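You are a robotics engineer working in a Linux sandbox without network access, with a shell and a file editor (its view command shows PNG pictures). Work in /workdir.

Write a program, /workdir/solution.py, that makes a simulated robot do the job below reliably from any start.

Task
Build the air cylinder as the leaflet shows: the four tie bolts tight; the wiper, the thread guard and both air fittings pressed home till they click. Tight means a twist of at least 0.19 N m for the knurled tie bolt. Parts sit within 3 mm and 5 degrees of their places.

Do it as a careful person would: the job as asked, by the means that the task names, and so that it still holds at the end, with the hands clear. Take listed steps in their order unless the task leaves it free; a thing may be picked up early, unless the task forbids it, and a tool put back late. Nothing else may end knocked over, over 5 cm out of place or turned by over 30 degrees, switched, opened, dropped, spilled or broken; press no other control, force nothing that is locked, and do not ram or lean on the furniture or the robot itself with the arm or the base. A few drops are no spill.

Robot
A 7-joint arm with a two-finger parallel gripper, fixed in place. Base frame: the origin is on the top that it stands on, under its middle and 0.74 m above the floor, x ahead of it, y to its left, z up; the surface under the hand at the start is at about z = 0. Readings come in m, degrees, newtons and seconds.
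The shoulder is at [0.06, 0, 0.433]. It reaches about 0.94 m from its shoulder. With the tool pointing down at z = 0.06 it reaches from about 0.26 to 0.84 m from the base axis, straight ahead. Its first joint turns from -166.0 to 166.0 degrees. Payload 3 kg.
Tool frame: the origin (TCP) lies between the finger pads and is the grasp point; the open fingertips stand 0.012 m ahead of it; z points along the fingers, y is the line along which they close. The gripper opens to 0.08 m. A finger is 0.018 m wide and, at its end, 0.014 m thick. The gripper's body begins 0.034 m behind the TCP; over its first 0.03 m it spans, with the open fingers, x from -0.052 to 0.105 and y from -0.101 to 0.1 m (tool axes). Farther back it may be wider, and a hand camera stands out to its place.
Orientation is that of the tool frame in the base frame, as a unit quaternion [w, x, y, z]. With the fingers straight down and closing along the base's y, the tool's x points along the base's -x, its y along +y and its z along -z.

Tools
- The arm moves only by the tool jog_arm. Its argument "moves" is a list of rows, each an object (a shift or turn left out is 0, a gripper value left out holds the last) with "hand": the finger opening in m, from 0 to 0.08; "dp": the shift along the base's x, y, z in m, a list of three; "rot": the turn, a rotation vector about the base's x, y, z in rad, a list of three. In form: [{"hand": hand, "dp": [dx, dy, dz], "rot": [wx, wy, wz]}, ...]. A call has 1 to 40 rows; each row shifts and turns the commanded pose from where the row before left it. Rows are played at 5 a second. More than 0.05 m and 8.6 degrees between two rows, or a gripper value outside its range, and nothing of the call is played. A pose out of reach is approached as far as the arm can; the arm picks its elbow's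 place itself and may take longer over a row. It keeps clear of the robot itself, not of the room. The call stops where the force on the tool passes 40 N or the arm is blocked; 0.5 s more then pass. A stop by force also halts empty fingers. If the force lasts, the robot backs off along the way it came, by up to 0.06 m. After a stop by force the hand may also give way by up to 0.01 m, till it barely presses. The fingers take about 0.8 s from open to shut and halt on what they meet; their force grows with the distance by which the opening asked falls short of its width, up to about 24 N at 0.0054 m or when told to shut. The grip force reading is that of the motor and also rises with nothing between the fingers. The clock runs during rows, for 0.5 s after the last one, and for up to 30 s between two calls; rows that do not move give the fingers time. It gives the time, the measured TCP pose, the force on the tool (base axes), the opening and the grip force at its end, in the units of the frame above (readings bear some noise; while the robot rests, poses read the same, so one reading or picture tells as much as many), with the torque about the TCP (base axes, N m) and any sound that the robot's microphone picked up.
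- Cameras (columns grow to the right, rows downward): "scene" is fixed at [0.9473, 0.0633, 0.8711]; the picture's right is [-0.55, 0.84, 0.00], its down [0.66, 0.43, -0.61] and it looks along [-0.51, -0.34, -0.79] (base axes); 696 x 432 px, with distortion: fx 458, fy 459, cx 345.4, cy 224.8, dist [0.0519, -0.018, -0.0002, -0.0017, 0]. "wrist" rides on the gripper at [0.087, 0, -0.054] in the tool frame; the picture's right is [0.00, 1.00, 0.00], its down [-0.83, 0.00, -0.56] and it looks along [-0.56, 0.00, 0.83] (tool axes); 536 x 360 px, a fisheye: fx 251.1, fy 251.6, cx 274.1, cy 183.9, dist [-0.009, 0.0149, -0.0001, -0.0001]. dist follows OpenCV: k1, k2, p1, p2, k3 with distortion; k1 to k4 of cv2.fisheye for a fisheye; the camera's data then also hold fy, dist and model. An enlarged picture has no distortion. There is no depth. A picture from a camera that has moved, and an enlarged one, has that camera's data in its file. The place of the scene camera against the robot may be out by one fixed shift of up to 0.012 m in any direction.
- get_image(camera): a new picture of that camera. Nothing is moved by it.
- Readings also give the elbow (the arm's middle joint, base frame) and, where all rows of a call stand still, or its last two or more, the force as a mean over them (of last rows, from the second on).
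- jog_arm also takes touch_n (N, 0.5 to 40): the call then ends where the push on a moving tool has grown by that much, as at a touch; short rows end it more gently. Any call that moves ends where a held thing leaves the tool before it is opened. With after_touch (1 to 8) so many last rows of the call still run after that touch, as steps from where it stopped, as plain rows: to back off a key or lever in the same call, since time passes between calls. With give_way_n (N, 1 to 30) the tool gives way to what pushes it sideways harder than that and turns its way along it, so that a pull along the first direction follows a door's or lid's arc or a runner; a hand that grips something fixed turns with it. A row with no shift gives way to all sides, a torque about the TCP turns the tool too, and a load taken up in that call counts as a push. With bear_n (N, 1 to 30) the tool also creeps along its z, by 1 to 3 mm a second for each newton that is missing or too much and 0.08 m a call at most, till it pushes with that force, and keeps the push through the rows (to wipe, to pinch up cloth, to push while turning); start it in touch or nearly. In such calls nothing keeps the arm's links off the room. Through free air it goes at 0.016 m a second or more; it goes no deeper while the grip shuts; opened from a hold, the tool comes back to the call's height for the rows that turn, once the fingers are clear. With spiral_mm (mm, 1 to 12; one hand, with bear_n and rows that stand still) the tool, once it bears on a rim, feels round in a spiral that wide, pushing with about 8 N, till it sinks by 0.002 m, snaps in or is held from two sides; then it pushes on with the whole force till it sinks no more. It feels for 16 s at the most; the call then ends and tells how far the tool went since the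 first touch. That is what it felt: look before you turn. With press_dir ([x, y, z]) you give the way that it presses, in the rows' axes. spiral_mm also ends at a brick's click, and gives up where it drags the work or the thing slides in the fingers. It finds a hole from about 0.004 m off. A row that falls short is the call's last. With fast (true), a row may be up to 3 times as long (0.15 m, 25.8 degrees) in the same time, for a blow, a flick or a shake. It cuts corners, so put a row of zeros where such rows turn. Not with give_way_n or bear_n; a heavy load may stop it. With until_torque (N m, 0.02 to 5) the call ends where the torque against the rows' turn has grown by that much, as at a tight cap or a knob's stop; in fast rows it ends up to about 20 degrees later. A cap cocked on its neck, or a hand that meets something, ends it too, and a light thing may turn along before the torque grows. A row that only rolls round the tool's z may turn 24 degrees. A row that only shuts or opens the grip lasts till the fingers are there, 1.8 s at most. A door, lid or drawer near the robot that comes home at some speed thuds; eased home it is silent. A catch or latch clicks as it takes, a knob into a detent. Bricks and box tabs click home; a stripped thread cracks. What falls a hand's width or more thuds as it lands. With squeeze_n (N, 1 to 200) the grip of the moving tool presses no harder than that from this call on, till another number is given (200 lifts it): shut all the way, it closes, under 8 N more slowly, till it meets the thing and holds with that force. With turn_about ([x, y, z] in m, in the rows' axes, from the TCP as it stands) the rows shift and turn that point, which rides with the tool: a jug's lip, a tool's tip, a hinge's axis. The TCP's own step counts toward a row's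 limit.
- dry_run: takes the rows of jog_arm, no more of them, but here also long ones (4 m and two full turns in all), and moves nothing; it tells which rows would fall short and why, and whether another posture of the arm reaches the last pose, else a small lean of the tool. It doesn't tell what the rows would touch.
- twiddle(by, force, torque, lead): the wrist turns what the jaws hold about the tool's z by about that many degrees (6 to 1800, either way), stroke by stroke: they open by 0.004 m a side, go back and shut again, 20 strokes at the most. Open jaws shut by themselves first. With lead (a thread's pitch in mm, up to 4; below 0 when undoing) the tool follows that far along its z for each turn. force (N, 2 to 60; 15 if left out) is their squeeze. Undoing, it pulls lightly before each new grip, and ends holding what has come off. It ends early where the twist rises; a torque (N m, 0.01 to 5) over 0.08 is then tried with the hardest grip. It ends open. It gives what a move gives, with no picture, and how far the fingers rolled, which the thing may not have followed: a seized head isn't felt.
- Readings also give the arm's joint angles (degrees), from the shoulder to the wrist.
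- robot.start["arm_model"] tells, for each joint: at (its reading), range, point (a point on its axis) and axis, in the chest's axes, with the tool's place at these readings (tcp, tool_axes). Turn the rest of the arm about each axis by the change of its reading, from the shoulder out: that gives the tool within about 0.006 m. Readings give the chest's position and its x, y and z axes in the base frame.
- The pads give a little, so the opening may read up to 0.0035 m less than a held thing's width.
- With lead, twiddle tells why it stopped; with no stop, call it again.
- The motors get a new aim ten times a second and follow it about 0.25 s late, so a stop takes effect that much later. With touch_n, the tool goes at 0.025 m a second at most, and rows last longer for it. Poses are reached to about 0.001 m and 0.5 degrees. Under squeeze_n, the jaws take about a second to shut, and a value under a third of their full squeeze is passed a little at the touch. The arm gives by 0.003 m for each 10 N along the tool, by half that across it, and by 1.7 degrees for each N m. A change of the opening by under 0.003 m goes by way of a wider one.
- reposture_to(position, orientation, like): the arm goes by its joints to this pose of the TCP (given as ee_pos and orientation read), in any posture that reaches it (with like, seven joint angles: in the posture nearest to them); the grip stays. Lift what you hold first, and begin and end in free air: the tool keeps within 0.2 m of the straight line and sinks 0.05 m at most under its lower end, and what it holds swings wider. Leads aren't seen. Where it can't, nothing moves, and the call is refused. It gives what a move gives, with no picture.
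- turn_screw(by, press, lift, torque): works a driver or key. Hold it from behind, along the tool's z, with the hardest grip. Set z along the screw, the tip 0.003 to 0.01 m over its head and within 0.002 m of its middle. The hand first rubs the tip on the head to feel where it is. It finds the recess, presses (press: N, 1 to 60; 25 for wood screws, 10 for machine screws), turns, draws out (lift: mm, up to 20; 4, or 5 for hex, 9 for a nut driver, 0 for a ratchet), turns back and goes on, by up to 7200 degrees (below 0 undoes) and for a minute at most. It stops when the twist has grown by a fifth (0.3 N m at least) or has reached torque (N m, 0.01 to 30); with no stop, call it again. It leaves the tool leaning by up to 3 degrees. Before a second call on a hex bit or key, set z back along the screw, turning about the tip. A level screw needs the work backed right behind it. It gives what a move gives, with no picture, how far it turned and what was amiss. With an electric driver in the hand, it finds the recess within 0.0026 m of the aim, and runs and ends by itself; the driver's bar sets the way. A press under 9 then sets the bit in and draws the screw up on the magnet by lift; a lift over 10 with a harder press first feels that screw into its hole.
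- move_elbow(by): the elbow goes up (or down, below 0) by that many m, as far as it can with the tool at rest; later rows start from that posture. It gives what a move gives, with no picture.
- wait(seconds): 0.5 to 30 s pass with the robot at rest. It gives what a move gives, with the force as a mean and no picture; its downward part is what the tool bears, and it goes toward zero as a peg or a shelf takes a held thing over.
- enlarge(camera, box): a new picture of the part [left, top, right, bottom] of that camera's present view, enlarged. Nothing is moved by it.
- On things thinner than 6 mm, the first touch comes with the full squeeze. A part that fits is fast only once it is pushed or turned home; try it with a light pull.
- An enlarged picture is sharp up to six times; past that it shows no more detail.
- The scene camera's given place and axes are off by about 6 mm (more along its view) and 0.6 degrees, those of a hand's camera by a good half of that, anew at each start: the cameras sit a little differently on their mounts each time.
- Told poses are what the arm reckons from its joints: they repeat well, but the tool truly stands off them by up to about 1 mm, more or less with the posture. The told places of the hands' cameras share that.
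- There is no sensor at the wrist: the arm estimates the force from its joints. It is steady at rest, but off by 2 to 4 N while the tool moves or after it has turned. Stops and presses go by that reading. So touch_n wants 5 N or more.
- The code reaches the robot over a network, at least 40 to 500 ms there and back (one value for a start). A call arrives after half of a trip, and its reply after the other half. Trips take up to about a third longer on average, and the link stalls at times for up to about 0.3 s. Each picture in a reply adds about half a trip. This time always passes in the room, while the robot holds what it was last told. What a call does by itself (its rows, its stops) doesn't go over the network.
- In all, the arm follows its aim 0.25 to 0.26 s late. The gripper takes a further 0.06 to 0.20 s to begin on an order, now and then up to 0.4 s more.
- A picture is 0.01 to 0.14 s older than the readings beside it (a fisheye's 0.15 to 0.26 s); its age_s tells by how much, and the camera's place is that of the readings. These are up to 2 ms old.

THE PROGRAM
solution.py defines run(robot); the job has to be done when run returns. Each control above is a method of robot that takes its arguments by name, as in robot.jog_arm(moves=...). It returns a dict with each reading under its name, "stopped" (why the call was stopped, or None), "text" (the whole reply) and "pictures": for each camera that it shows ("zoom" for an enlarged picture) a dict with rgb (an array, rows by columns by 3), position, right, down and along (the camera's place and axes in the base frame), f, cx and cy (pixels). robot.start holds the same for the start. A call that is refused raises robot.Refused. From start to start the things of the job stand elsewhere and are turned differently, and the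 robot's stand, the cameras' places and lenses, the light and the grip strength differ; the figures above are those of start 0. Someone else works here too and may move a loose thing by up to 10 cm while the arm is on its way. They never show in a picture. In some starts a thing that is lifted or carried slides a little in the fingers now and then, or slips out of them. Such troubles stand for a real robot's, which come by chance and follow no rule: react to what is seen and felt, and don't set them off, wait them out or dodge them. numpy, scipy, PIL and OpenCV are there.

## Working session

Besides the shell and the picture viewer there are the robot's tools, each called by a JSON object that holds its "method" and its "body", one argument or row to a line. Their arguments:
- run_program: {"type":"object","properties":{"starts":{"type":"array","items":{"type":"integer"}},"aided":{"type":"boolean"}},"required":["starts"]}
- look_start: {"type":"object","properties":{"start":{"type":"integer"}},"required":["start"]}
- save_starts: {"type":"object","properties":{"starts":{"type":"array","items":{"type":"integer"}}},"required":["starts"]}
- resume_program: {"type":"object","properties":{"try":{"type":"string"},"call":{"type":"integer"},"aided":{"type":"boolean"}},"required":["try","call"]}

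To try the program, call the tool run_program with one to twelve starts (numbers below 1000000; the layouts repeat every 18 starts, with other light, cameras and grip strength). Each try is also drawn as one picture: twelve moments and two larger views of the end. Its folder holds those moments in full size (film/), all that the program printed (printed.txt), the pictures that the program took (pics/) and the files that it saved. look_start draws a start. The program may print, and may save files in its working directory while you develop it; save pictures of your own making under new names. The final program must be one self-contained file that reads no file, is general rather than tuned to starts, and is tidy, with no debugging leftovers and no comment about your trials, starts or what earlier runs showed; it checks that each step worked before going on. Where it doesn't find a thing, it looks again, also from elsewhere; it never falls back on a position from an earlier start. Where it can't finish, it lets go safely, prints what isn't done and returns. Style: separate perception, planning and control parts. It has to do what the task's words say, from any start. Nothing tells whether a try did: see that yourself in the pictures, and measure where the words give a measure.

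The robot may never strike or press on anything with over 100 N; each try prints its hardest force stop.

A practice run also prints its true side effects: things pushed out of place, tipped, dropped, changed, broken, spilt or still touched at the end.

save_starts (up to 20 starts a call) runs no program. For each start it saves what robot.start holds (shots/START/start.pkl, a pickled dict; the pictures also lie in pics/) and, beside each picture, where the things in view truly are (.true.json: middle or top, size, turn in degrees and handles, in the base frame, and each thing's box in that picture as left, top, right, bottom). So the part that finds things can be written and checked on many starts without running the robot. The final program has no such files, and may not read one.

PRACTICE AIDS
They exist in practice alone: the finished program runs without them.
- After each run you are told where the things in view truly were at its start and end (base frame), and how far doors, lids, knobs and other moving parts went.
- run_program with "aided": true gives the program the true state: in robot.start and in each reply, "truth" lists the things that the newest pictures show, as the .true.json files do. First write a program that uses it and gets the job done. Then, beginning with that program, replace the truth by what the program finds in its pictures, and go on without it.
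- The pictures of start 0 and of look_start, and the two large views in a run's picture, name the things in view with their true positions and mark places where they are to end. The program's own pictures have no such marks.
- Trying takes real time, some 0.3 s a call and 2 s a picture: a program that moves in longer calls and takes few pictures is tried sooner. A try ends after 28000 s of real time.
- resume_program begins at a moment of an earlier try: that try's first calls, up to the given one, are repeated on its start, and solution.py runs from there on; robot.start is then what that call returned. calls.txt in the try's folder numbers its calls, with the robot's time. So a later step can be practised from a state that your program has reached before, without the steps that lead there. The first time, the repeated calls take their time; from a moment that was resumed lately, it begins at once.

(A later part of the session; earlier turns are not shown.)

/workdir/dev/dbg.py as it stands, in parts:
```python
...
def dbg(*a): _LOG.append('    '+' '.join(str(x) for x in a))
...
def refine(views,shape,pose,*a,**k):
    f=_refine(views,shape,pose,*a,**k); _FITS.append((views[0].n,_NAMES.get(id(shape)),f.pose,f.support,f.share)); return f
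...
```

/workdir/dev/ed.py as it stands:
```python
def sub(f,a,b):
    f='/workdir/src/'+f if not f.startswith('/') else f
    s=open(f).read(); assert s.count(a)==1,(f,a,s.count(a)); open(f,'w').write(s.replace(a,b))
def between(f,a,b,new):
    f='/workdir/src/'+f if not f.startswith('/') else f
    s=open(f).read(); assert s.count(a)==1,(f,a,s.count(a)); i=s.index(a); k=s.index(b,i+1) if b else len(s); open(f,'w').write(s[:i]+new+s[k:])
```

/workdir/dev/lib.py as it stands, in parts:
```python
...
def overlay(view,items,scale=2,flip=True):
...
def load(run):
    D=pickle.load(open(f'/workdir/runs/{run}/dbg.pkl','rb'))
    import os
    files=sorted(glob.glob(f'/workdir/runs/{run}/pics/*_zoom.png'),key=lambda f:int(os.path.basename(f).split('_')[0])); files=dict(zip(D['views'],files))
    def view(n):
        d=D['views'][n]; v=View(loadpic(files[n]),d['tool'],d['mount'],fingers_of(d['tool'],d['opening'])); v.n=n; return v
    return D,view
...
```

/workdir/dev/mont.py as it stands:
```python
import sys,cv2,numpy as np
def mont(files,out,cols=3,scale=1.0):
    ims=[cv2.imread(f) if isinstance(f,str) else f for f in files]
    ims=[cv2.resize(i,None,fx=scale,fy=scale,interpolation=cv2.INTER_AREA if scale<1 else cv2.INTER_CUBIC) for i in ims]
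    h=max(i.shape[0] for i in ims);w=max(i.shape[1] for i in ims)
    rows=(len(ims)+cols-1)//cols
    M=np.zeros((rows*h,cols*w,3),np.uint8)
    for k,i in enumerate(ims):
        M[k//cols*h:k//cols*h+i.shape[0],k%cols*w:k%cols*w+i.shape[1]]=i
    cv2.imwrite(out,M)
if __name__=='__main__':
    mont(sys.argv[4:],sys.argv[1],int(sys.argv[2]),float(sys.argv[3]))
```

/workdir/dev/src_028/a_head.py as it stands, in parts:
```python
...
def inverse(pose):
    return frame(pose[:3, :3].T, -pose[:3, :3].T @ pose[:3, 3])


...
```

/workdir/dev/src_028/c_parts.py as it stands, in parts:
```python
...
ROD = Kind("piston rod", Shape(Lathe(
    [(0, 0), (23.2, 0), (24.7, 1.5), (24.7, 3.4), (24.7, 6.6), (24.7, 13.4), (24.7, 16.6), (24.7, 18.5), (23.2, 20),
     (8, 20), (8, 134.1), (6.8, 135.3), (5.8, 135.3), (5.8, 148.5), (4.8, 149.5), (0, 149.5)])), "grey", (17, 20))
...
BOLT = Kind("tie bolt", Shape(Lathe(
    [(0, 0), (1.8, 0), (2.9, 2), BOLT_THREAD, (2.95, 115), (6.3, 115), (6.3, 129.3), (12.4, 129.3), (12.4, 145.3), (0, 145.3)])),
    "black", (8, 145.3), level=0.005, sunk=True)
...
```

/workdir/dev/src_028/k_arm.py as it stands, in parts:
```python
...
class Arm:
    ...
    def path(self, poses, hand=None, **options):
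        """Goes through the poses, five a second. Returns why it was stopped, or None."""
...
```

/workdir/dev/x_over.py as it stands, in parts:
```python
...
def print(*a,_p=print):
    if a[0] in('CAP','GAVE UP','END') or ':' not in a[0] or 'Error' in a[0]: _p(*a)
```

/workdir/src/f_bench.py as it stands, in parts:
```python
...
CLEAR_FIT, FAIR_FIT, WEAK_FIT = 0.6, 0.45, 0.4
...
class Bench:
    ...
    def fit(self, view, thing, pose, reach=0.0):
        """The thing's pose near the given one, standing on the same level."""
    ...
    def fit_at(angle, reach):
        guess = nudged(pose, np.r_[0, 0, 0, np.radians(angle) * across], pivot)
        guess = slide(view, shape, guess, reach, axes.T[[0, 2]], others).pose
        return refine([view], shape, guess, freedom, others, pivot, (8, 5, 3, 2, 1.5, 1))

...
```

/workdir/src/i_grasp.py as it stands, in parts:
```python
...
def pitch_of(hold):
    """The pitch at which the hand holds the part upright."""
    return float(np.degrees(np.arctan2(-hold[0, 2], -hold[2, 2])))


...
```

```bash
cd /workdir && cat src/g_kin.py src/h_plan.py src/k_arm.py
```

```text
# ======================================================================================
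# Planning
# ======================================================================================

TOOL_DOWN = np.diag([-1.0, 1.0, -1.0])


def tool_pose(point, yaw, pitch=0.0):
    """The tool at point. Its camera looks toward yaw, and the fingers lean that way by pitch."""
    return frame(turn("z", yaw) @ turn("y", -pitch) @ TOOL_DOWN, point)


def tool_yaw(pose):
    return float(np.degrees(np.arctan2(-pose[0, 1], pose[1, 1])))


def tool_pitch(pose):
    return float(np.degrees(np.arctan2(-pose[2, 0], -pose[2, 2])))


def turns(axis, angles):
    return Rotation.from_rotvec(np.outer(angles, axis))


def turn_toward(axis, u, w, product=0.0):
    """The turn (rad) about axis that brings u nearest to w; by how much more or less it has to be
    turned to have that scalar product with w; and whether it can have it. For rows of vectors."""
    across = u - np.outer(u @ axis, axis)
    a, b = (across * w).sum(-1), (np.cross(axis, u) * w).sum(-1)
    cosine = (product - ((u - across) * w).sum(-1)) / np.hypot(a, b)
    return np.arctan2(b, a), np.arccos(np.clip(cosine, -1, 1)), np.abs(cosine) <= 1


class Kinematics:
    """The arm as robot.start describes it."""

    def __init__(self, start):
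        model, chest = start["arm_model"], np.array(start["chest position"])
        self.zero, self.limits = np.array(model["at"]), np.array(model["range"])
        self.points, self.axes = np.array(model["point"]) + chest, unit(model["axis"])
        self.tool = frame(tool_of(start)[:3, :3], model["tcp"] + chest)
        self.shoulder = self.points[0]

    def bearing(self, point):
        return float(np.degrees(np.arctan2(point[1] - self.shoulder[1], point[0] - self.shoulder[0])))

    def distance(self, point):
        return norm((np.asarray(point) - self.shoulder)[:2])

    def forward(self, joints):
        """The tool's pose, and a point and the direction of each joint's axis."""
        rotation, shift, points, axes = np.eye(3), np.zeros(3), [], []
        for point, axis, angle in zip(self.points, self.axes, np.radians(joints - self.zero)):
            points.append(rotation @ point + shift)
            axes.append(rotation @ axis)
            rotation = rotation @ from_rotvec(axis * angle)
            shift = points[-1] - rotation @ point
        return frame(rotation, shift) @ self.tool, np.array(points), np.array(axes)

    def slack(self, joints):
        """How far the joints are from the nearest of their stops."""
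        return np.minimum(joints - self.limits[:, 0], self.limits[:, 1] - joints).min(-1)

    def postures(self, pose):
        """All joint angles for the pose. The last joint's angle is tried in steps; the distance of
        the wrist from the shoulder then gives the elbow's, and the others follow."""
        axes, (shoulder, elbow, wrist, flange) = self.axes, self.points[[0, 3, 4, 6]]
        spins, sides = (grid.ravel() for grid in np.meshgrid(np.radians(np.arange(*self.limits[6]) - self.zero[6]), (1, -1)))
        motion = pose @ inverse(self.tool)
        from_hand = turns(axes[6], spins).apply(apply(inverse(motion), shoulder) - flange) + flange - wrist
        lower, upper = wrist - elbow, shoulder - elbow
        product = (lower @ lower + upper @ upper - (from_hand ** 2).sum(1)) / 2
        folded, opened, spans = turn_toward(axes[3], lower[None], upper, product)
        from_forearm = turns(axes[3], opened - folded).apply(upper) - lower
        straight, bent, bends = turn_toward(axes[5], from_hand, axes[4], from_forearm @ axes[4])
        nods = straight + sides * bent
        rolls = turn_toward(axes[4], turns(axes[5], nods).apply(from_hand), from_forearm)[0]
        outer = np.c_[folded - opened, rolls, nods, spins]
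        upper_arm = Rotation.from_matrix(motion[:3, :3])
        for axis, angles in zip(axes[:2:-1], outer.T[::-1]):
            upper_arm = upper_arm * turns(axis, -angles)
        x, y, z = (upper_arm * Rotation.from_euler("ZYZ", self.zero[:3], degrees=True)).as_matrix().T
        inner = np.degrees(np.c_[np.arctan2(z[1], z[0]), np.arccos(np.clip(z[2], -1, 1)), np.arctan2(y[2], -x[2])])
        outer = np.degrees(outer) + self.zero[3:]
        joints = np.vstack([np.c_[angles, outer][spans & bends] for angles in (inner, inner * (1, -1, 1) + (180, 0, 180))])
        joints = self.limits.mean(1) + wrap(joints - self.limits.mean(1))
        return joints[self.slack(joints) > 1.5]

    def track(self, pose, joints):
        """The joint angles that the arm comes to when it is jogged to the pose, or None if it falls short."""
        for _ in range(16):
            tool, points, axes = self.forward(joints)
            miss = np.r_[pose[:3, 3] - tool[:3, 3], 0.3 * cv2.Rodrigues(pose[:3, :3] @ tool[:3, :3].T)[0][:, 0]]
            if norm(miss) < 2e-4:
                return joints if self.slack(joints) > 0.3 else None
            jacobian = np.c_[np.cross(axes, tool[:3, 3] - points), 0.3 * axes]
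            change = np.degrees(jacobian @ np.linalg.solve(jacobian.T @ jacobian + 2e-5 * np.eye(6), miss))
            joints = joints + change * min(1.0, 10.0 / np.abs(change).max())
        return None

    def upright(self, joints):
        """The arm drawn up with the tool hanging down, facing the same way as at these joint angles."""
        return np.array([np.clip(self.bearing(self.forward(joints)[1][4]), -100, 100), -10, 0, 135, 0, 55, joints[6]])


@dataclass
class Stance:
    pose: np.ndarray
    joints: np.ndarray
    strain: float = 0.0  # how awkward and cramped it is


CONTORTED = 200  # the strain of a posture with the elbow far aside or the forearm rolled over


def box_gap(points, boxes):
    """The least distance of points from boxes (n, 3, 2), by the axis along which it is widest."""
    gaps = np.maximum(boxes[:, None, :, 0] - points, points - boxes[:, None, :, 1])
    return float(gaps.max(-1).min(initial=1.0))


def box_corners(boxes):
    return np.array([corner for sides in boxes for corner in itertools.product(*sides)])


class Space:
    """The room that obstacles leave to the arm, for one opening of the hand and one load."""

    BODY = np.array([[(-22, 21), (-101, 101), (-46, -33)], [(-23, 26), (-102, 104), (-78, -46)],
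                     [(-23, 35), (-102, 104), (-125, -78)], [(-52, -22), (-17, 17), (-82, -43)],
                     [(76, 98), (-14, 14), (-66, -45)], [(76, 110), (-14, 14), (-82, -55)],
                     [(26, 85), (-10, 10), (-98, -66)], [(-44, 46), (-44, 44), (-210, -100)],
                     [(-35, 35), (-90, 0), (-155, -112)]]) * MM
    BODY_CORNERS = box_corners(BODY)
    BODY_MARGIN = 0.003
    FREE_AIR = 0.02
    EASY_REACH = 0.5

    def __init__(self, kinematics, obstacles, opening, load=None, fold=180):
        """load is a shape and its pose in the tool's frame; postures with the elbow bent beyond fold come last."""
        self.kinematics, self.obstacles, self.load, self.fold = kinematics, obstacles, load, fold
        self.points = np.vstack([apply(pose, shape.cloud) for shape, pose in obstacles])
        self.tree = spatial.cKDTree(self.points, balanced_tree=False)
        self.fingers = np.array([[(-wide, wide), sorted((side * opening / 2 / MM, side * (opening / 2 / MM + thick))), span]
                                 for wide, thick, span in ((9, 15, (-6, 12)), (10, 21, (-17, -6)), (11, 26, (-34, -17)))
                                 for side in (-1, 1)]) * MM
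        if load:
            self.load_box = np.c_[load[0].low, load[0].high][None] * MM

    def stance(self, pose):
        """The least strained stance at pose in which the arm's links are clear, or None."""
        postures, best = self.kinematics.postures(pose), Stance(pose, None, 2.2 * CONTORTED)
        swivel, roll = np.abs(postures[:, [2, 4]].T)
        strains = swivel * (1 + swivel / 90) + roll / 3 + np.maximum(15 - self.kinematics.slack(postures), 0) ** 2
        strains += CONTORTED * ((swivel > 45) | (roll > np.clip(40 + 2 * postures[:, 5], 40, 135)))
        strains = np.maximum(strains, (2 * CONTORTED + strains / 20) * (postures[:, 3] + swivel / 12 > self.fold))
        while strains.min(initial=best.strain) < best.strain:
            joints = postures[np.argmin(strains)]
            gap = self.arm_gap(joints) / MM
            strain = strains.min() + 3 * max(20 - gap, 0)
            if gap > 4 and strain < best.strain:
                best = Stance(pose, joints, strain)
            strains[np.abs(postures - joints).max(1) < 12] = np.inf
        return None if best.joints is None else best

    def beside(self, stance, shift):
        """The stance that a straight shift leads to, or None if it is out of reach or the links are not clear."""
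        pose = shifted(stance.pose, shift)
        joints = self.kinematics.track(pose, stance.joints)
        if joints is None or self.arm_gap(joints) < min(self.arm_gap(stance.joints) - 4 * MM, 0):
            return None
        return Stance(pose, joints, stance.strain)

    def lowest(self, pose):
        corners = [self.BODY_CORNERS, box_corners(self.fingers[:2])]
        if self.load:
            corners.append(apply(self.load[1], box_corners(self.load_box)))
        return float(apply(pose, np.vstack(corners))[:, 2].min())

    def hand_gap(self, pose):
        """The clearance of the hand; its body has to keep farther off than its fingers."""
        local = apply(inverse(pose), self.points)
        local = local[np.all(np.abs(local - (0.02, 0, -0.1)) < 0.18, axis=1)]
        gap = min(box_gap(local, self.BODY), apply(pose, self.BODY_CORNERS)[:, 2].min()) - self.BODY_MARGIN
        return min(gap, box_gap(local, self.fingers))

    def arm_gap(self, joints):
        tool, points, axes = self.kinematics.forward(joints)
        elbow, wrist = points[3], points[4]
        crook, bulge = wrist - 0.24 * axes[4], wrist + 0.075 * axes[5]
        links = ((elbow, crook), (crook, wrist), (wrist, apply(tool, (0, 0, -0.207))), (wrist - 0.03 * axes[5], bulge),
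                 (bulge, bulge - 0.2 * axes[4]), (elbow - 0.06 * axes[3], elbow + 0.06 * axes[3]),
                 (points[2], points[2] - 0.06 * axes[2]))
        spine = np.linspace(*np.swapaxes(links, 0, 1), 16)
        return min(wrist[2], bulge[2], self.tree.query(spine, distance_upper_bound=0.1)[0].min()) - 0.062

    def load_gap(self, pose):
        return box_gap(apply(inverse(pose @ self.load[1]), self.points), self.load_box) if self.load else 1.0

    def gap(self, stance):
        return min(self.hand_gap(stance.pose), self.arm_gap(stance.joints), self.load_gap(stance.pose))

    def line_is_clear(self, a, b):
        """Whether a straight shift keeps its distance, or at least the distance that it starts with."""
        shift = b.pose[:3, 3] - a.pose[:3, 3]
        poses = [shifted(a.pose, share * shift) for share in np.linspace(0, 1, int(norm(shift) / 0.012) + 2)]
        for gap in (self.hand_gap, self.load_gap):
            least = min(gap(a.pose) - MM, 0.008)
            if any(gap(pose) < least for pose in poses[1:]):
                return False
        return True

    def swing_is_clear(self, a, b, floor, air):
        for joints in np.linspace(a, b, int(np.abs(b - a).max() / 4) + 3):
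            pose = self.kinematics.forward(joints)[0]
            if self.lowest(pose) < floor - 0.015 or self.gap(Stance(pose, joints)) < air:
                return False
        return True

    def way_up(self, start, floor, air=FREE_AIR):
        """Stances, joined by straight lines, from start to where hand and load are above floor
        and have that much air round them."""
        rise = max(floor - self.lowest(start.pose), air + 0.004 - self.gap(start))
        if rise < 2 * MM:
            return [start]
        point = start.pose[:3, 3]
        bearing = self.kinematics.bearing(point) + (0 if self.kinematics.distance(point) < self.EASY_REACH else 180)
        backward = tool_yaw(start.pose) + (180 if tool_pitch(start.pose) > 0 else 0)
        ways = [turn("z", way)[:, 0] for way in (*(bearing + swerve for swerve in (0, 35, -35, 70, -70)), backward)]
        options = [(0.0, rise + more, [(0.5, 0.5)]) for more in (0, 0.03, 0.06, 0.09)]
        options += [(length * way, rise, [(0.5, 0.5), (0.5, 0.08), (1, 0.3), (0, 0.4), (0, 0.8)])
                    for length in (0.02, 0.04, 0.07, 0.1, 0.14, 0.18, 0.23) for way in ways]
        for aside, lift, bends in options:
            top = self.beside(start, aside + lift * UP)
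            for across, up in bends if top and self.gap(top) > air + 2 * MM else ():
                via = self.beside(start, across * aside + up * lift * UP)
                if via and self.line_is_clear(start, via) and self.line_is_clear(via, top):
                    return [start, top] if across == up else [start, via, top]
        return None

    def route(self, start, goals, floor, air):
        """For the first goal that has them: the way up from start, the joint angles by way of which
        the arm swings over, and the way down to that goal."""
        way_out = cache(lambda height: self.way_up(start, height, air))
        for goal in goals:
            way_in = cache(lambda height: self.way_up(goal, height, air))
            for detour, height in itertools.product(((), (0,), (1,), (0, 1)), np.arange(floor, 0.3, 0.04)):
                up = way_out(height) or way_out(floor)
                down = up and way_in(floor) and (way_in(height) or way_in(floor))
                if not down:
                    break
                ends = up[-1].joints, down[-1].joints
                vias = [self.kinematics.upright(ends[end]) for end in detour]
                if all(self.swing_is_clear(a, b, floor, air) for a, b in itertools.pairwise([ends[0], *vias, ends[1]])):
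                    return up, vias, down[::-1]
        return None

    def viewpoints(self, mount, point, distance, floor, joints, yaws=range(0, 360, 30), blockers=()):
        """Stances from which the camera sees point from that distance; first the handiest with no blocker in the way.
        They look down at a slant, since flat faces glare when they are seen square on."""
        options = []
        for yaw, pitch in itertools.product(yaws, (0, 15, 30)):
            sight = tool_pose((0, 0, 0), yaw, pitch + 20)[:3, 2]
            pose = tool_pose(point - distance * sight, yaw, pitch) @ frame(None, -mount[:3, 3])
            stance = self.kinematics.distance(pose[:3, 3]) > 0.3 and self.stance(raised(pose, max(floor - self.lowest(pose), 0)))
            if stance and stance.strain < CONTORTED:
                eye = apply(stance.pose, mount[:3, 3])
                hidden = any(shape.hides(apply(inverse(at), eye), apply(inverse(at), [point]))[0] for shape, at in blockers)
                options.append(((hidden, effort(joints, stance.joints) + 4 * pitch), eye, stance))
        for _, eye, stance in sorted(options, key=lambda option: option[0]):
            if self.gap(stance) > self.FREE_AIR and not STAND.shape.hides(eye, np.array([point]))[0]:
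                yield stance


def effort(a, b):
    return float(np.abs(a - b) @ (0.5, 0.5, 0.3, 0.3, 0.2, 0.2, 0.25))


# ======================================================================================
# Control
# ======================================================================================

class Setback(Exception):
    """A step did not go as planned."""


class Hindered(Setback):
    """The arm could not go where it was sent."""


class Slipped(Setback):
    """The held part has left the hand."""


class Arm:
    """The arm's moves and its last readings. Its joints stick a little, so moves are reckoned
    from the commanded pose (aim) and not from the measured one."""

    STILL = {"rot": [0.0, 0.0, 0.0]}
    SHUT = 0.0025

    def __init__(self, robot):
        self.robot, self.kinematics = robot, Kinematics(robot.start)
        self.gripped = 0.0  # the width of what the fingers have closed on
        self.clicks = 0  # how many catches were heard to take, less those that were heard to give way
        self.note(robot.start)

    def note(self, reply, aim=None, at_rest=False):
        """Takes in a reply. Returns why the call was stopped, or None."""
        self.reply, self.at_rest = reply, at_rest
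        self.pose, self.joints, self.opening = tool_of(reply), np.array(reply["joint angles"]), reply["opening"]
        self.aim = self.pose if aim is None or reply["stopped"] else aim
        for sounds in re.findall(r"^heard.*", reply["text"], re.MULTILINE):
            self.clicks += sounds.count("click") + sounds.count("snap") - sounds.count("pop")
        if self.gripped and self.opening < max(self.gripped - 5 * MM, self.SHUT):
            self.gripped = 0.0
            raise Slipped("it slipped out of the fingers")
        return reply["stopped"]

    @property
    def stance(self):
        return Stance(self.aim, self.joints)

    def rest(self):
        if not self.at_rest:
            self.note(self.robot.wait(seconds=0.5), self.aim, True)

    def path(self, poses, hand=None, **options):
        """Goes through the poses, five a second. Returns why it was stopped, or None."""
        poses = [self.aim, *poses]
        rows = [{"dp": (b - a)[:3, 3].tolist(), "rot": to_rotvec(b[:3, :3] @ a[:3, :3].T).tolist()} for a, b in zip(poses, poses[1:])]
        if hand is not None:
            rows[0]["hand"] = float(hand)
        try:
            stopped = self.note(self.robot.jog_arm(moves=[*rows, self.STILL], **options), poses[-1], True)
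        except self.robot.Refused as refusal:
            raise Hindered(f"the move was refused ({refusal})") from None
        if stopped and "on the row's line" in stopped:
            way = unit(poses[-1][:3, 3] - poses[0][:3, 3])
            self.aim = shifted(poses[-1], way * (way @ (self.pose - poses[-1])[:3, 3]))
        return stopped

    def line(self, goal, speed=0.2, **options):
        """Moves straight to goal. Returns why it was stopped, or None."""
        change = np.r_[(goal - self.aim)[:3, 3], to_rotvec(goal[:3, :3] @ self.aim[:3, :3].T)]
        count = int(np.clip(np.ceil(max(norm(change[:3]) / (0.2 * speed), norm(change[3:]) / 0.1)), 1, 39))
        return self.path([nudged(self.aim, change * row / count) for row in range(1, count + 1)], **options)

    def move(self, goal, speed=0.2, **options):
        """Moves straight to goal through free air."""
        self.expect(goal, self.line(goal, min(speed, 0.12) if self.gripped else speed, **options))

    def swing(self, stance):
        """Goes by the joints; a swing that is refused as too wide is made in halves."""
        orientation = np.roll(Rotation.from_matrix(stance.pose[:3, :3]).as_quat(), 1)
        try:
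            reply = self.robot.reposture_to(
                position=stance.pose[:3, 3].tolist(), orientation=orientation.tolist(), like=stance.joints.tolist())
        except self.robot.Refused as refusal:
            if np.abs(stance.joints - self.joints).max() < 20:
                raise Hindered(f"the arm found no way ({refusal})") from None
            self.swing_to((self.joints + stance.joints) / 2)
            self.swing(stance)
        else:
            self.expect(stance.pose, self.note(reply, stance.pose))

    def swing_to(self, joints):
        self.swing(Stance(self.kinematics.forward(joints)[0], joints))

    def expect(self, pose, stopped):
        if stopped and "left the tool" in stopped:
            raise Slipped("it has left the fingers")
        if stopped or norm(pose[:3, 3] - self.pose[:3, 3]) > 0.012:
            self.aim = self.pose
            raise Hindered(f"the arm fell short ({stopped or 'out of reach'})")

    def lower(self, goal, rims):
        """Sinks to goal till it touches, slowly where it passes rims (heights over goal)."""
        height, heights = self.aim[2, 3] - goal[2, 3], []
        while height > 0 or not heights:
            free = min((height - rim - 0.003 for rim in rims if height > rim - 0.0025), default=1.0)
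            height = max(height - np.clip(free, 0.0015, 0.045), 0.0)
            heights.append(height)
        return self.path([raised(goal, height) for height in heights], touch_n=7)

    def press(self, depth, force):
        """Pushes straight down, slowly, by depth or till the push has grown by force."""
        return self.line(raised(self.aim, -depth), 0.005, touch_n=force)

    def open_hand(self, opening):
        self.gripped = 0.0
        self.note(self.robot.jog_arm(moves=[{"hand": float(opening)}, self.STILL]), self.aim, True)

    def shut_hand(self):
        self.open_hand(0.0)
        self.gripped = self.opening if self.opening >= self.SHUT else 0.0

    def unwind(self):
        """Rolls the hand away from its stops, since near them the elbow strays aside."""
        wound = self.joints[6] - self.kinematics.limits[6].mean()
        if abs(wound) > 100:
            self.move(self.aim @ frame(turn("z", -0.8 * wound)))

    def screw(self, angle, torque):
        """Turns the bolt between the fingers by angle at most, with the hardest grip, so that the pads do not
        slip before the twist is felt. Returns how far they turned, and the twist (N m) at which they
        stopped: 0 if the bolt still runs freely, None if something else stopped them."""
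        opening = self.opening
        stopped = self.note(self.robot.twiddle(by=float(angle), force=60, torque=torque, lead=BOLT_PITCH))
        rolled = self.reply.get("fingers rolled", 0.0)
        if self.opening < opening - 4 * MM:
            self.open_hand(opening)
        if not stopped:
            return rolled, 0.0
        if slip := re.search(r"at about ([\d.]+) N m", stopped):
            return rolled, float(slip[1])
        return rolled, torque if "twist" in stopped else None
```

```bash
cd /workdir && cat dev/q7.py dev/r2.py dev/dbg.py dev/x_over.py; cat dev/x_plan.py | cut -c1-400; cat dev/mkplan.py; ls runs | tail -30; df -h . | tail -1
```

```text
import sys; sys.path.insert(0,'/workdir/dev')
from lib import *
exec(open('/workdir/dev/dbg.py').read())
import lib; lib.dbg=dbg
def job(run,i):
    S=pickle.loads(pickle.load(open(f'/workdir/runs/{run}/dbg.pkl','rb'))['snap'][i]); return _restore(None,S)
def sv(K,q):
    tool,points,axes=K.forward(np.array(q,float)); J=np.c_[np.cross(axes,tool[:3,3]-points),0.3*axes]; return np.linalg.svd(J)[1][-1]
if __name__=='__main__':
    j=job('019_start114',12); K=j.arm.kinematics; sp=j.space()
    for q in ([33,0,20,172,0,8,93],[4,1,47,171,-6,8,-87],[109,5,-59,169,28,10,119],[61,7,-2,162,1,11,-34],[23,4,3,166,-1,9,54],[-24,31,69,155,112,-31,-48],[80,29,-13,123,13,30,84]): print(q,round(sv(K,q),3))
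    for p in ((246,246),(296,214),(296,146),(364,146)):
        print(p); P=np.vstack([K.postures(tool_pose((p[0]*MM,p[1]*MM,.17),y)) for y in (0,180)]); shown=[]
        for q in P[np.argsort(np.abs(P[:,2]))]:
            if all(np.abs(q-s)[:6].max()>22 for s in shown):
                shown.append(q); g=sp.arm_gap(q)/MM
                if abs(q[2])<100 and g>0 and q[4]>=-3: print('  ',q[:6].round().astype(int),round(sv(K,q),3),round(g))
exec(open('/workdir/dev/q7.py').read().split("if __name__")[0])
lib.dbg=lambda *a: print('   ',*a)
def case(run,i,ns,seat=True):
    j=job(run,i); D,view=load(run); t=j.bench.parts[i]; t.support,t.astray=0,True
    j.views_round=lambda *a,**k: [view(n) for n in ns]
    if seat: g=Fit(raised(j.seat_of(STEPS[i]),.002))
    else: g=Fit(max((f for f in D['fits'] if f[0] in ns),key=lambda f:f[3])[2])
    t0=time.time(); f=j.pinpoint(t,g); print(run,i,round(time.time()-t0,1),f.support,f.share,None if f.pose is None else (apply(f.pose,t.kind.shape.middle)/MM,tilt(f.pose)))
    if f.support<.45: return
    t.adopt(f); t0=time.time()
    for g in grips_for(STEPS[i],t.pose):
        L=[(round(tool_yaw(s.pose)),round(tool_pitch(s.pose))) for s in itertools.islice(j.pick_ups(g,t),3)]
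        if L: print('  grip',g.grip,g.skew,g.overhang,L)
    j.arm.opening=0.; t1=time.time()
    sh,S=shoves(j.space(t),t,j.arm.joints,.03); print('  shove',round(t1-t0,1),round(time.time()-t1,1),sh/MM,len(S),[(round(tool_yaw(s.pose)),round(tool_pitch(s.pose)),(s.pose[:3,3]/MM).round().tolist(),round(s.strain)) for s in S[:3]])
    print('  route',j.space().route(j.arm.stance,S[:12],j.bench.floor(),.02) is not None,'lift',j.bench.lift_for(t)/MM)
def prev(run,n):
    V=list(load(run)[0]['views']); return V[V.index(n)-1],n
if __name__=='__main__':
  for run,i,n,seat in (('217',0,106,False),('221',13,490,True),('225',11,409,True),('213',2,244,True),('223',15,585,True),('214',8,530,True),('226',8,281,True),('226',10,428,True)):
    case('030_start'+run,i,prev('030_start'+run,n),seat)

# ---------------- development wrapper ----------------
import pickle as _pickle, traceback as _tb
_STD={'clock','ee_pos','orientation','contact_force','mean force','moment','opening','grip_force','joint angles','elbow',"joints allow a turn about the tool's z of",'chest position','chest axes'}
_LOG=[]; _VIEWS={}; _N=[0]; _FITS=[]; _MISC={}
np.set_printoptions(suppress=True,linewidth=200,precision=2)
def dbg(*a): _LOG.append('    '+' '.join(str(x) for x in a))
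class _Spy:
    def __init__(s,r): s._r=r; s.start=r.start; s.Refused=r.Refused
    def __getattr__(s,name):
        f=getattr(s._r,name)
        def call(**kw):
            _N[0]+=1
            try: r=f(**kw)
            except s.Refused as e:
                _LOG.append(f'{_N[0]} {name} REFUSED {e}'); raise
            o={k:v for k,v in kw.items() if k not in('moves','position','orientation','like','camera')}
            if 'moves' in kw:
                o['n']=len(kw['moves']); o['dp']=(sum(np.array(m.get('dp',[0,0,0.])) for m in kw['moves'])*1000).round(1).tolist()
                for m in kw['moves']:
                    if 'hand' in m: o['hand']=round(m['hand']*1000,1)
            line=f'{_N[0]} {name} '+' '.join(f'{k}={v}' for k,v in o.items())
            if 'ee_pos' in r:
                line+=f" -> t={r['clock']} p={(np.array(r['ee_pos'])*1000).round(1).tolist()} F={r['contact_force']} w={r['opening']*1000:.1f} g={r['grip_force']}"+(f" M={r['moment']}" if _MISC.get('M') else '')+(f" q={np.round(r['joint angles']).astype(int).tolist()}" if name in('reposture_to','twiddle') or any(any(m.get('rot',[0])) and norm(m['rot'])>.03 for m in kw.get('moves',())) else '')
                ex=[l for l in r['text'].splitlines() if l.split(':')[0] not in _STD and not l.startswith('truth')]
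                if r.get('stopped'): line+=f" STOPPED<{r['stopped']}>"
                if ex: line+=' | '+' | '.join(ex)
            if 'truth' in r: _MISC.setdefault('truth',{})[_N[0]]=r['truth']
            _LOG.append(line); return r
        return call
_take=Camera.take
def _t(s,*a,**k):
    v=_take(s,*a,**k); v.n=_N[0]; _VIEWS[v.n]=dict(tool=v.tool,mount=s.mount,opening=a[1]); _MISC['mount']=s.mount; return v
Camera.take=_t
_refine=refine
_NAMES={id(v.shape):k for k,v in list(globals().items()) if isinstance(v,Kind)}
def refine(views,shape,pose,*a,**k):
    f=_refine(views,shape,pose,*a,**k); _FITS.append((views[0].n,_NAMES.get(id(shape)),f.pose,f.support,f.share)); return f
_run=run
def run(robot):
    try: _run(_Spy(robot))
    except Exception: print(_tb.format_exc()[-300:]); _LOG.append(_tb.format_exc())
    finally:
        open('log.txt','w').write('\n'.join(_LOG)+'\n'); _pickle.dump(dict(views=_VIEWS,fits=_FITS,**_MISC),open('dbg.pkl','wb'))
def _snap(j):
    return dict(n=_N[0],things=[(t.pose,t.support,t.loose) for t in j.bench.things],more=[(t.astray,t.run) for t in j.bench.things],colour=j.bench.table_colour,
                camera={k:v for k,v in j.camera.__dict__.items() if k!='robot'},kin=dict(j.arm.kinematics.__dict__),
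                arm={k:v for k,v in j.arm.__dict__.items() if k not in('robot','kinematics','reply')})
def _restore(robot,S):
    j=Job.__new__(Job); j.bench=Bench(); j.held=j.hold=j.grip_used=None; j.grips_tried=[]
    for t,(p,s,l) in zip(j.bench.things,S['things']): t.pose,t.support,t.loose=p,s,l
    j.bench.table_colour=S['colour']; j.spoilt=[]; j.tightened=False; j.target=np.eye(4)
    for t,m in zip(j.bench.things,S.get('more',())): t.astray,t.run=m
    j.camera=Camera.__new__(Camera); j.camera.__dict__.update(S['camera'],robot=robot)
    j.arm=Arm.__new__(Arm); j.arm.__dict__.update(S['arm'],robot=robot,kinematics=Kinematics.__new__(Kinematics)); j.arm.kinematics.__dict__.update(S['kin'])
    j.arm.gripped=0.; _N[0]=S['n']; return j
_do=Job.do
def _d(j,i):
    dbg('=====',STEPS[i].kind.name,i); _MISC.setdefault('snap',{})[i]=_pickle.dumps(_snap(j)); _do(j,i)
Job.do=_d

class _Stop(Exception): pass
def _run(robot):
    start,last,drops=_PLAN[min(_PLAN,key=lambda k:norm(np.subtract(k,robot.start['pictures']['scene']['position'])))]
    rng=np.random.default_rng(start); j=Job(robot)
    if not drops and last==16: return j.run()
    Job.tighten=lambda j:None; Job.ATTEMPTS=8; bring=Job.bring; so=Job.set_out; look=Job.look
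    def s(j,*a,**k):
        j.came=j.arm.aim; j.way=so(j,*a,**k); return j.way
    def l(j,*a):
        if _N[0]>_CAP: raise _Stop
        return look(j,*a)
    def b(j,step,thing):
        bring(j,step,thing); mode=drops.pop(j.bench.parts.index(thing),None); a=j.arm
        if not mode or _N[0]>_CAP-70: return
        hover,top=a.aim,j.way[0].pose
        if mode=='D':
            top=raised(hover,max(top[2,3]-hover[2,3],.015)*rng.uniform(.3,1)); a.line(top); d=(hover-top)[:3,3]; r=0
        else:
            r=rng.uniform(.01,.09); d=r*unit((top-j.came)[:3,3]*(1,1,0)); a.line(top); a.line(shifted(top,-d),touch_n=15)
        n=max(int(np.ceil(norm(d)/.015)),2); rows=[{'dp':(d/n).tolist()} for _ in range(n)]+[{},{},{},{'hand':0.}]; rows[0]['hand']=min(a.opening+.008,.08)
        dbg('DROP',mode,round(r*1000))
        robot.jog_arm(moves=[{'rot':[0.,0.,0.],**r} for r in rows]); a.note(robot.jog_arm(moves=[{'hand':0.},a.STILL]))
    Job.bring=b; Job.set_out=s; Job.look=l
    j.persist("looking round",j.prepare)
    for i in range(last+1):
        try: j.do(i)
        except _Stop: return print('CAP',i)
        except Setback:
            dbg('GAVE UP',i); print('GAVE UP',i)
            if i in (0,2,6,7): return
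            if j.held: j.let_go()
    print('END')
def print(*a,_p=print):
    if a[0] in('CAP','GAVE UP','END') or ':' not in a[0] or 'Error' in a[0]: _p(*a)

_PLAN={(-0.0054, 0.5823, 1.066): (213, 8, {1: 'O', 2: 'D', 3: 'O', 4: 'O', 5: 'D', 6: 'O', 7: 'D', 8: 'O'}), (-0.1526, 1.2992, 0.9012): (214, 8, {1: 'D', 3: 'O', 4: 'O', 5: 'O', 7: 'O', 8: 'D'}), (0.0513, 0.7144, 1.062): (217, 7, {0: 'O', 1: 'O', 3: 'D', 4: 'O', 5: 'O', 6: 'D', 7: 'O'}), (0.0053, 0.5124, 1.1127): (218, 7, {0: 'O', 1: 'O', 2: 'O', 3: 'O', 4: 'D', 6: 'O', 7: 'D'}), (0.1569, 1.055, 0
_CAP=680
import pickle
def mk(plan):
    P={}
    for s,v in plan.items():
        st=pickle.load(open(f'/workdir/shots/{s}/start.pkl','rb')); P[tuple(round(float(x),4) for x in st['pictures']['scene']['position'])]=(s,*v)
    assert len(P)==len(plan)
    open('/workdir/dev/x_plan.py','w').write(f'\n_PLAN={P!r}\n')
027_start186
027_start187
027_start188
027_start191
027_start200
027_start204
028_start205
028_start206
028_start207
028_start208
028_start209
028_start210
028_start211
028_start212
028_start213
028_start214
028_start215
028_start216
030_start213
030_start214
030_start217
030_start218
030_start219
030_start220
030_start221
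030_start222
030_start223
030_start224
030_start225
030_start226
/dev/vda        252G  7.5G   74G  10% /
```

```bash
cd /workdir && cat dev/lib.py | head -50; grep -n "hold\|DROP\|SETBACK" runs/030_start213/log.txt | sed -n 1,30p | cut -c1-200; grep -h "^    hold" runs/030_start*/log.txt | awk '{print $2}' | sort -n | awk '{a[NR]=$1} END{print NR,a[1],a[int(NR*.05)],a[int(NR*.1)],a[int(NR*.25)],a[int(NR/2)]}'
```

```text
import sys,glob,pickle,json,time
sys.path.insert(0,'/workdir/dev')
from mont import mont
import base as B
for f in sorted(glob.glob('/workdir/src/*.py')): exec(compile(open(f).read(),f,'exec'))
np.set_printoptions(suppress=True,linewidth=200,precision=4)
def told(p):
    U,_,V=np.linalg.svd(np.array([p['right'],p['down'],p['along']],float).T)
    return frame(U@V,p['position'])
def overlay(view,items,scale=2,flip=True):
    im=(255*(np.clip(view.rgb[...,::-1],0,255)/255.)**.75).astype(np.uint8)
    im=cv2.resize(im,None,fx=scale,fy=scale,interpolation=cv2.INTER_CUBIC)
    for it in items:
        shape,pose=it[:2]
        t=Trace(view,shape,pose,it[2] if len(it)>2 else (),100)
        if not len(t.points): continue
        _,px,_=t.lay_out(pose)
        for (u,v),w in zip((px+.5)*scale-.5,t.weights):
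            cv2.circle(im,(int(round(u)),int(round(v))),1,(0,0,255) if w>.5 else (0,255,255),-1)
    return np.ascontiguousarray(im[::-1,::-1]) if flip else im
def loadpic(path):
    p=json.load(open(path[:-4]+'.json')); p['rgb']=cv2.imread(path)[...,::-1]; return p
def tune(mk,P,obs,freedom,steps=(.4,.2,.1),keys=None,rounds=1,pivot=(0,0,0)):
    """obs: list of [view,pose]; coordinate scan of the dims"""
    def score(S):
        tot=w=0
        for v,p in obs:
            t=Trace(v,S,p,(),150)
            if len(t.points)<5: continue
            tot+=t.match(p,1.0)[3]@t.weights; w+=t.weights.sum()
        return tot/w
    P=dict(P)
    for st in steps:
        for k in (keys or P):
            c=[P[k]+st*i for i in range(-3,4)]; sc=[]
            for x in c:
                try: sc.append(score(mk({**P,k:x})))
                except Exception as e: sc.append(0)
            P[k]=round(c[int(np.argmax(sc))],2)
        S=mk(P)
        for o in obs: o[1]=refine([o[0]],S,o[1],freedom,pivot=pivot).pose
        print(st,round(score(S),3),P,flush=True)
    return P
def load(run):
    D=pickle.load(open(f'/workdir/runs/{run}/dbg.pkl','rb'))
    import os
    files=sorted(glob.glob(f'/workdir/runs/{run}/pics/*_zoom.png'),key=lambda f:int(os.path.basename(f).split('_')[0])); files=dict(zip(D['views'],files))
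    def view(n):
        d=D['views'][n]; v=View(loadpic(files[n]),d['tool'],d['mount'],fingers_of(d['tool'],d['opening'])); v.n=n; return v
    return D,view
65:    SETBACK it, or a part in its way, first had to be moved
79:    SETBACK it slipped out of the fingers
106:    hold 0.8392467645163365 [-0.49 -0.28 -0.24] 17.675575758265513
110:    hold 0.7895178703202368 [ 0.19  0.04 -0.06] 17.85153843761419
138:    DROP O 62
141:    SETBACK it slipped out of the fingers
174:    hold 0.8414456158859397 [-0.03 -0.28 -0.6 ] -0.33462295737945774
178:    hold 0.7724638182171663 [ 0.03  0.   -0.03] -0.3299574393879245
205:    DROP D 0
208:    SETBACK it slipped out of the fingers
241:    hold 0.682310894153868 [ 12.56   0.01 105.57] -55.5627191001862
245:    hold 0.7010632109452127 [  8.64   0.57 -12.77] -54.7060000912075
257:    hold 0.7126211454852129 [ 0.07 -0.04 -0.25] -54.75606253230575
269:    hold 0.71250040453462 [ 0.12  0.19 -0.21] -54.762800275826564
281:    hold 0.6985761501363401 [-0.12  0.04 -0.35] -54.85185050306307
310:    SETBACK it does not sit in its place
312:    SETBACK it is out of the hand's reach
330:    SETBACK it is out of the hand's reach
348:    SETBACK it is out of the hand's reach
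366:    SETBACK it is out of the hand's reach
384:    SETBACK it is out of the hand's reach
402:    SETBACK it is out of the hand's reach
163 0.0 0.0 0.6211767275239227 0.6853674199085 0.7439982419687968
```

```bash
cd /workdir && sed -n 222,260p runs/030_start213/log.txt | cut -c1-220; cat > dev/r3.py <<'E'
exec(open('/workdir/dev/q7.py').read().split("if __name__")[0])
D,view=load('030_start213'); print(list(D['views'])[-40:])
ims=[]
for n in (203,206,224):
    if n in D['views']:
        v=view(n); f=max((f for f in D['fits'] if f[0]==n),key=lambda f:f[3]); ims.append(cv2.resize(overlay(v,[(ROD.shape,f[2])],1),(500,500)))
        print(n,[(round(pitch_of(inverse(v.tool)@f[2])),round(f[3],2),round(f[4],2)) for f in D['fits'] if f[0]==n])
cv2.imwrite('/workdir/pics/a.png',np.hstack(ims))
E
python3 dev/r3.py
```

```text
184 wait seconds=0.5 -> t=329.6 p=[338.8, 386.1, 280.6] F=[1.6, -0.5, -1.9] w=20.1 g=0.0
185 enlarge box=[169, 13, 381, 225]
186 reposture_to  -> t=332.8 p=[324.8, 388.9, 280.7] F=[1.4, 0.1, -1.3] w=20.1 g=0.0 q=[49, 1, 7, 143, 0, 36, -64]
187 wait seconds=0.5 -> t=333.9 p=[324.8, 388.9, 280.6] F=[1.3, 0.1, -1.5] w=20.1 g=0.0
188 enlarge box=[169, 14, 381, 226]
    pinpoint [329.96 380.14  38.  ] [(2, 0.22, -108), (110, 0.48, 94), (114, 0.62, 233), (2, 0.22, -108), (114, 0.76, 344), (100, 0.37, 12)]
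189 jog_arm n=2 dp=[0.0, 0.0, 0.0] hand=30.0 -> t=351.2 p=[324.8, 388.9, 280.7] F=[1.2, 0.0, -1.2] w=30.0 g=0.0
190 reposture_to  -> t=357.6 p=[339.9, 232.7, 188.7] F=[1.8, 0.4, -0.1] w=30.0 g=0.0 q=[-41, 12, 70, 165, -17, 7, -47]
191 wait seconds=0.5 -> t=358.6 p=[339.9, 232.8, 188.7] F=[1.9, 0.3, -0.1] w=30.0 g=0.0
192 enlarge box=[106, 0, 446, 340]
193 jog_arm n=5 dp=[0.0, 0.0, -130.6] -> t=360.9 p=[339.7, 232.7, 58.1] F=[1.0, 1.4, -0.4] w=30.0 g=0.0
194 enlarge box=[156, 119, 396, 359]
    close look 0.5616293518704326 [-0.23 -0.69  0.22] 113.96148139145429 pitch 10.0
195 jog_arm n=2 dp=[-0.3, 0.7, -7.5] -> t=362.2 p=[339.4, 234.0, 50.8] F=[0.4, -0.2, 0.0] w=30.0 g=0.0
196 jog_arm touch_n=8 n=2 dp=[-0.2, 5.5, -31.0] -> t=364.2 p=[338.9, 239.2, 20.0] F=[0.0, 1.0, -0.9] w=30.0 g=0.2
197 jog_arm n=2 dp=[0.0, 0.0, 0.0] hand=0.0 -> t=365.4 p=[338.9, 239.2, 20.0] F=[-0.1, 0.7, -1.1] w=15.6 g=32.5
198 jog_arm n=2 dp=[0.0, 0.0, 8.0] -> t=366.4 p=[339.2, 239.2, 27.9] F=[-0.1, 1.5, -3.3] w=15.6 g=33.1
199 jog_arm n=10 dp=[0.0, 0.0, 214.7] -> t=369.2 p=[339.4, 239.4, 242.5] F=[0.3, 0.1, -4.5] w=15.6 g=32.7
200 enlarge box=[105, 17, 447, 359]
    hold 0.682310894153868 [ 12.56   0.01 105.57] -55.5627191001862
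201 reposture_to  -> t=380.0 p=[331.6, 385.5, 212.7] F=[-0.2, -1.3, -2.4] w=15.6 g=33.3 q=[55, 40, 2, 96, -4, 99, -2]
202 jog_arm n=2 dp=[0.0, 0.0, -22.0] -> t=381.0 p=[331.8, 385.4, 190.9] F=[-1.6, 0.2, -2.6] w=15.6 g=32.8
203 enlarge box=[156, 121, 394, 359]
    hold 0.7010632109452127 [  8.64   0.57 -12.77] -54.7060000912075
204 enlarge box=[224, 202, 354, 332]
    mate 0.5170006123430375 0.456973293768546 [-0.42  0.53  0.47] -0.3006316217205267
205 jog_arm n=3 dp=[-3.7, -6.1, -17.9] -> t=382.7 p=[328.1, 379.8, 173.4] F=[-1.2, 0.6, -2.4] w=15.6 g=33.3
206 jog_arm touch_n=7 n=7 dp=[0.0, 0.0, -22.0] -> t=384.3 p=[328.3, 379.5, 158.4] F=[0.4, -2.0, -1.9] w=15.6 g=32.9 STOPPED<stopped in row 3: the force on the tool changed by as much as was asked; the commanded pose now 
    down [0.05 0.44 3.66]
207 jog_arm touch_n=13 n=10 dp=[0.0, 0.0, -8.0] -> t=386.3 p=[328.6, 379.9, 157.9] F=[0.2, -0.5, -2.8] w=15.6 g=32.9 STOPPED<stopped in row 7: the force on the tool changed by as much as was asked; the commanded pose now
    down [0.35 0.84 3.16]
    CAUGHT
208 jog_arm touch_n=15 n=10 dp=[0.0, 0.0, 8.0] -> t=388.9 p=[328.1, 379.1, 165.4] F=[0.0, 0.1, -3.6] w=15.6 g=32.9
209 jog_arm touch_n=15 n=4 dp=[0.0, 0.0, 10.8] -> t=390.3 p=[328.2, 379.3, 176.6] F=[0.7, 0.6, -3.7] w=15.6 g=33.5
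210 enlarge box=[148, 103, 404, 359]
    hold 0.7126211454852129 [ 0.07 -0.04 -0.25] -54.75606253230575
211 enlarge box=[222, 202, 360, 340]
    mate 0.5400513627994667 0.4452662721893491 [-0.38  0.58  0.55] -0.2677494690575486
212 jog_arm n=2 dp=[0.0, -0.0, -4.1] -> t=391.8 p=[328.2, 379.3, 172.5] F=[0.7, 0.8, -3.1] w=15.6 g=32.6
[194, 200, 203, 204, 210, 211, 217, 218, 224, 225, 231, 235, 238, 241, 244, 246, 249, 252, 255, 258, 259, 262, 265, 268, 271, 272, 275, 278, 281, 284, 285, 288, 291, 294, 297, 298, 301, 304, 307, 310]
203 [(-55, np.float64(0.14), np.float64(0.62)), (-51, np.float64(0.24), np.float64(0.62)), (-55, np.float64(0.7), np.float64(0.73))]
224 [(-55, np.float64(0.7), np.float64(0.73)), (-55, np.float64(0.7), np.float64(0.73)), (-55, np.float64(0.7), np.float64(0.73))]
```

View /workdir/pics/a.png

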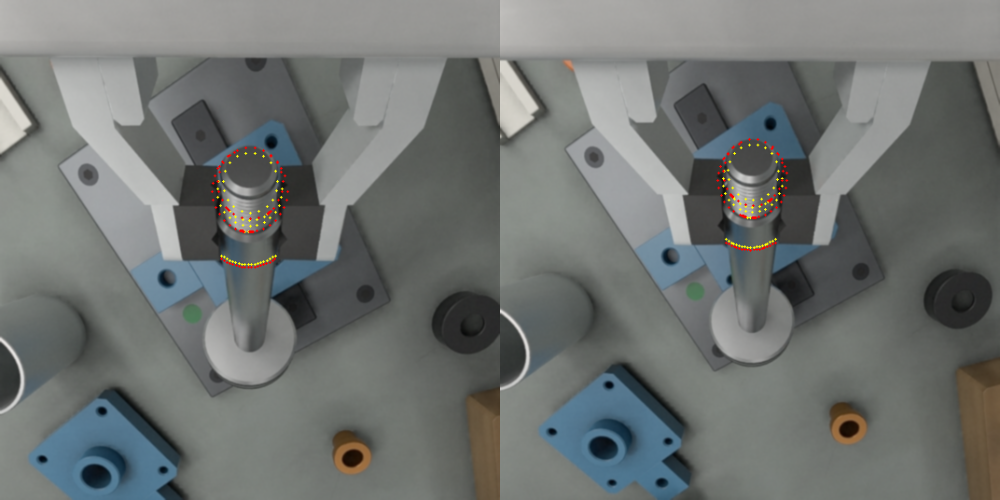

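```bash
cd /workdir/dev && cat > e1.py <<'E'
from ed import *
between('f_bench.py',"    best = max(refine([view], shape, pose, freedom / 4","\n\ndef fit_held_bolt",
'''    fits = [refine([view], shape, pose, freedom / 4, others, pivot), fit_at(0, 0.003)]
    for angle in sorted(range(-swivel, swivel + 1, 6), key=abs):
        fits.append(fit_at(angle, 0.006 if angle else 0.009))
        if swivel < 45 and max(fits, key=merit).support > CLEAR_FIT:
            return max(fits, key=merit)
    most = max(fit.evidence for fit in fits)
    return max((fit for fit in fits if fit.evidence >= most - 0.4 * abs(most)), key=merit)
''')
E
python3 e1.py; cat > r3.py <<'E'
exec(open('/workdir/dev/q7.py').read().split("if __name__")[0])
import re,os
part=int(sys.argv[1]); runs=sorted(r for r in os.listdir('/workdir/runs') if r[:3]>='020' and os.path.exists(f'/workdir/runs/{r}/dbg.pkl'))
for run in runs[part::2]:
    L=open(f'/workdir/runs/{run}/log.txt').read().splitlines(); D=None; i=None
    for k,l in enumerate(L):
        if l.startswith('    =====') and l.split()[-1].isdigit(): i=int(l.split()[-1])
        if l.startswith('    hold') and 'enlarge' in L[k-1] and any('hand=0.0' in x for x in L[k-6:k]) and not any('reposture' in x for x in L[k-4:k]):
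            if D is None: D,view=load(run)
            n=int(L[k-1].split()[0])
            try: v=view(n)
            except Exception: continue
            F=[f for f in D['fits'] if f[0]==n]; kind=globals()[F[0][1]]
            h=inverse(v.tool)@F[0][2]; t0=time.time()
            f=(fit_held_bolt if kind is BOLT else fit_held)(v,kind.shape,h,[],96)
            nxt=next((x for x in L[k+1:k+12] if x.startswith('    hold')),'')
            def sp(x): 
                w=x.split()
                return '-' if not w else f'{float(w[1]):.2f}@{w[-1][:6]}'
            print(run,n,F[0][1],'prior',round(pitch_of(h)),'old',sp(l),'next',sp(nxt),'new',round(f.support,2),None if f.pose is None else round(pitch_of(inverse(v.tool)@f.pose),1),round(time.time()-t0,1),flush=True)
E
export OMP_NUM_THREADS=1; (timeout 560 python3 r3.py 0 > /tmp/a0 2>&1 & timeout 560 python3 r3.py 1 > /tmp/a1 2>&1; wait); cat /tmp/a0 /tmp/a1 | wc -l; cat /tmp/a0 /tmp/a1 | sort -k3,3 | python3 -c "
import sys
for l in sys.stdin:
    w=l.split()
    try: d=abs(float(w[6].split('@')[1])-float(w[11]))
    except Exception: d=99
    if d>1.5: print(l,end='')
"
```

```text
117
022_start151 318 BOLT prior -63 old 0.23@THREAD next - new 0.0 None 0.4
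030_start214 541 BOLT prior 0 old 0.00@THREAD next 0.68@0.5344 new 0.0 None 0.5
030_start220 595 BOLT prior 85 old 0.00@THREAD next - new 0.0 None 0.5
030_start221 251 BOLT prior 69 old 0.00@THREAD next 0.00@THREAD new 0.0 None 0.8
030_start221 326 BOLT prior -120 old 0.00@THREAD next 0.00@THREAD new 0.0 None 0.7
030_start224 251 BOLT prior 80 old 0.00@THREAD next 0.00@THREAD new 0.0 None 0.7
030_start224 655 BOLT prior 59 old 0.84@64.397 next - new 0.0 None 0.5
030_start225 321 BOLT prior 85 old 0.00@THREAD next - new 0.0 None 0.5
030_start221 422 BUSH prior -14 old 0.68@170.85 next - new 0.72 -155.4 1.4
030_start221 636 GUARD prior -63 old 0.70@-64.35 next - new 0.7 -62.6 1.0
022_start144 190 ROD prior -87 old 0.50@-79.79 next - new 0.48 -87.2 0.7
022_start157 120 ROD prior 64 old 0.65@-17.44 next 0.60@-18.71 new 0.73 -24.3 0.8
030_start219 332 ROD prior 61 old 0.62@-8.536 next 0.60@-15.51 new 0.7 -12.2 0.9
030_start214 265 SPACER prior 80 old 0.73@97.846 next - new 0.75 84.3 1.2
030_start220 98 STOP prior 91 old 0.69@-161.2 next - new 0.73 -102.7 1.0
```

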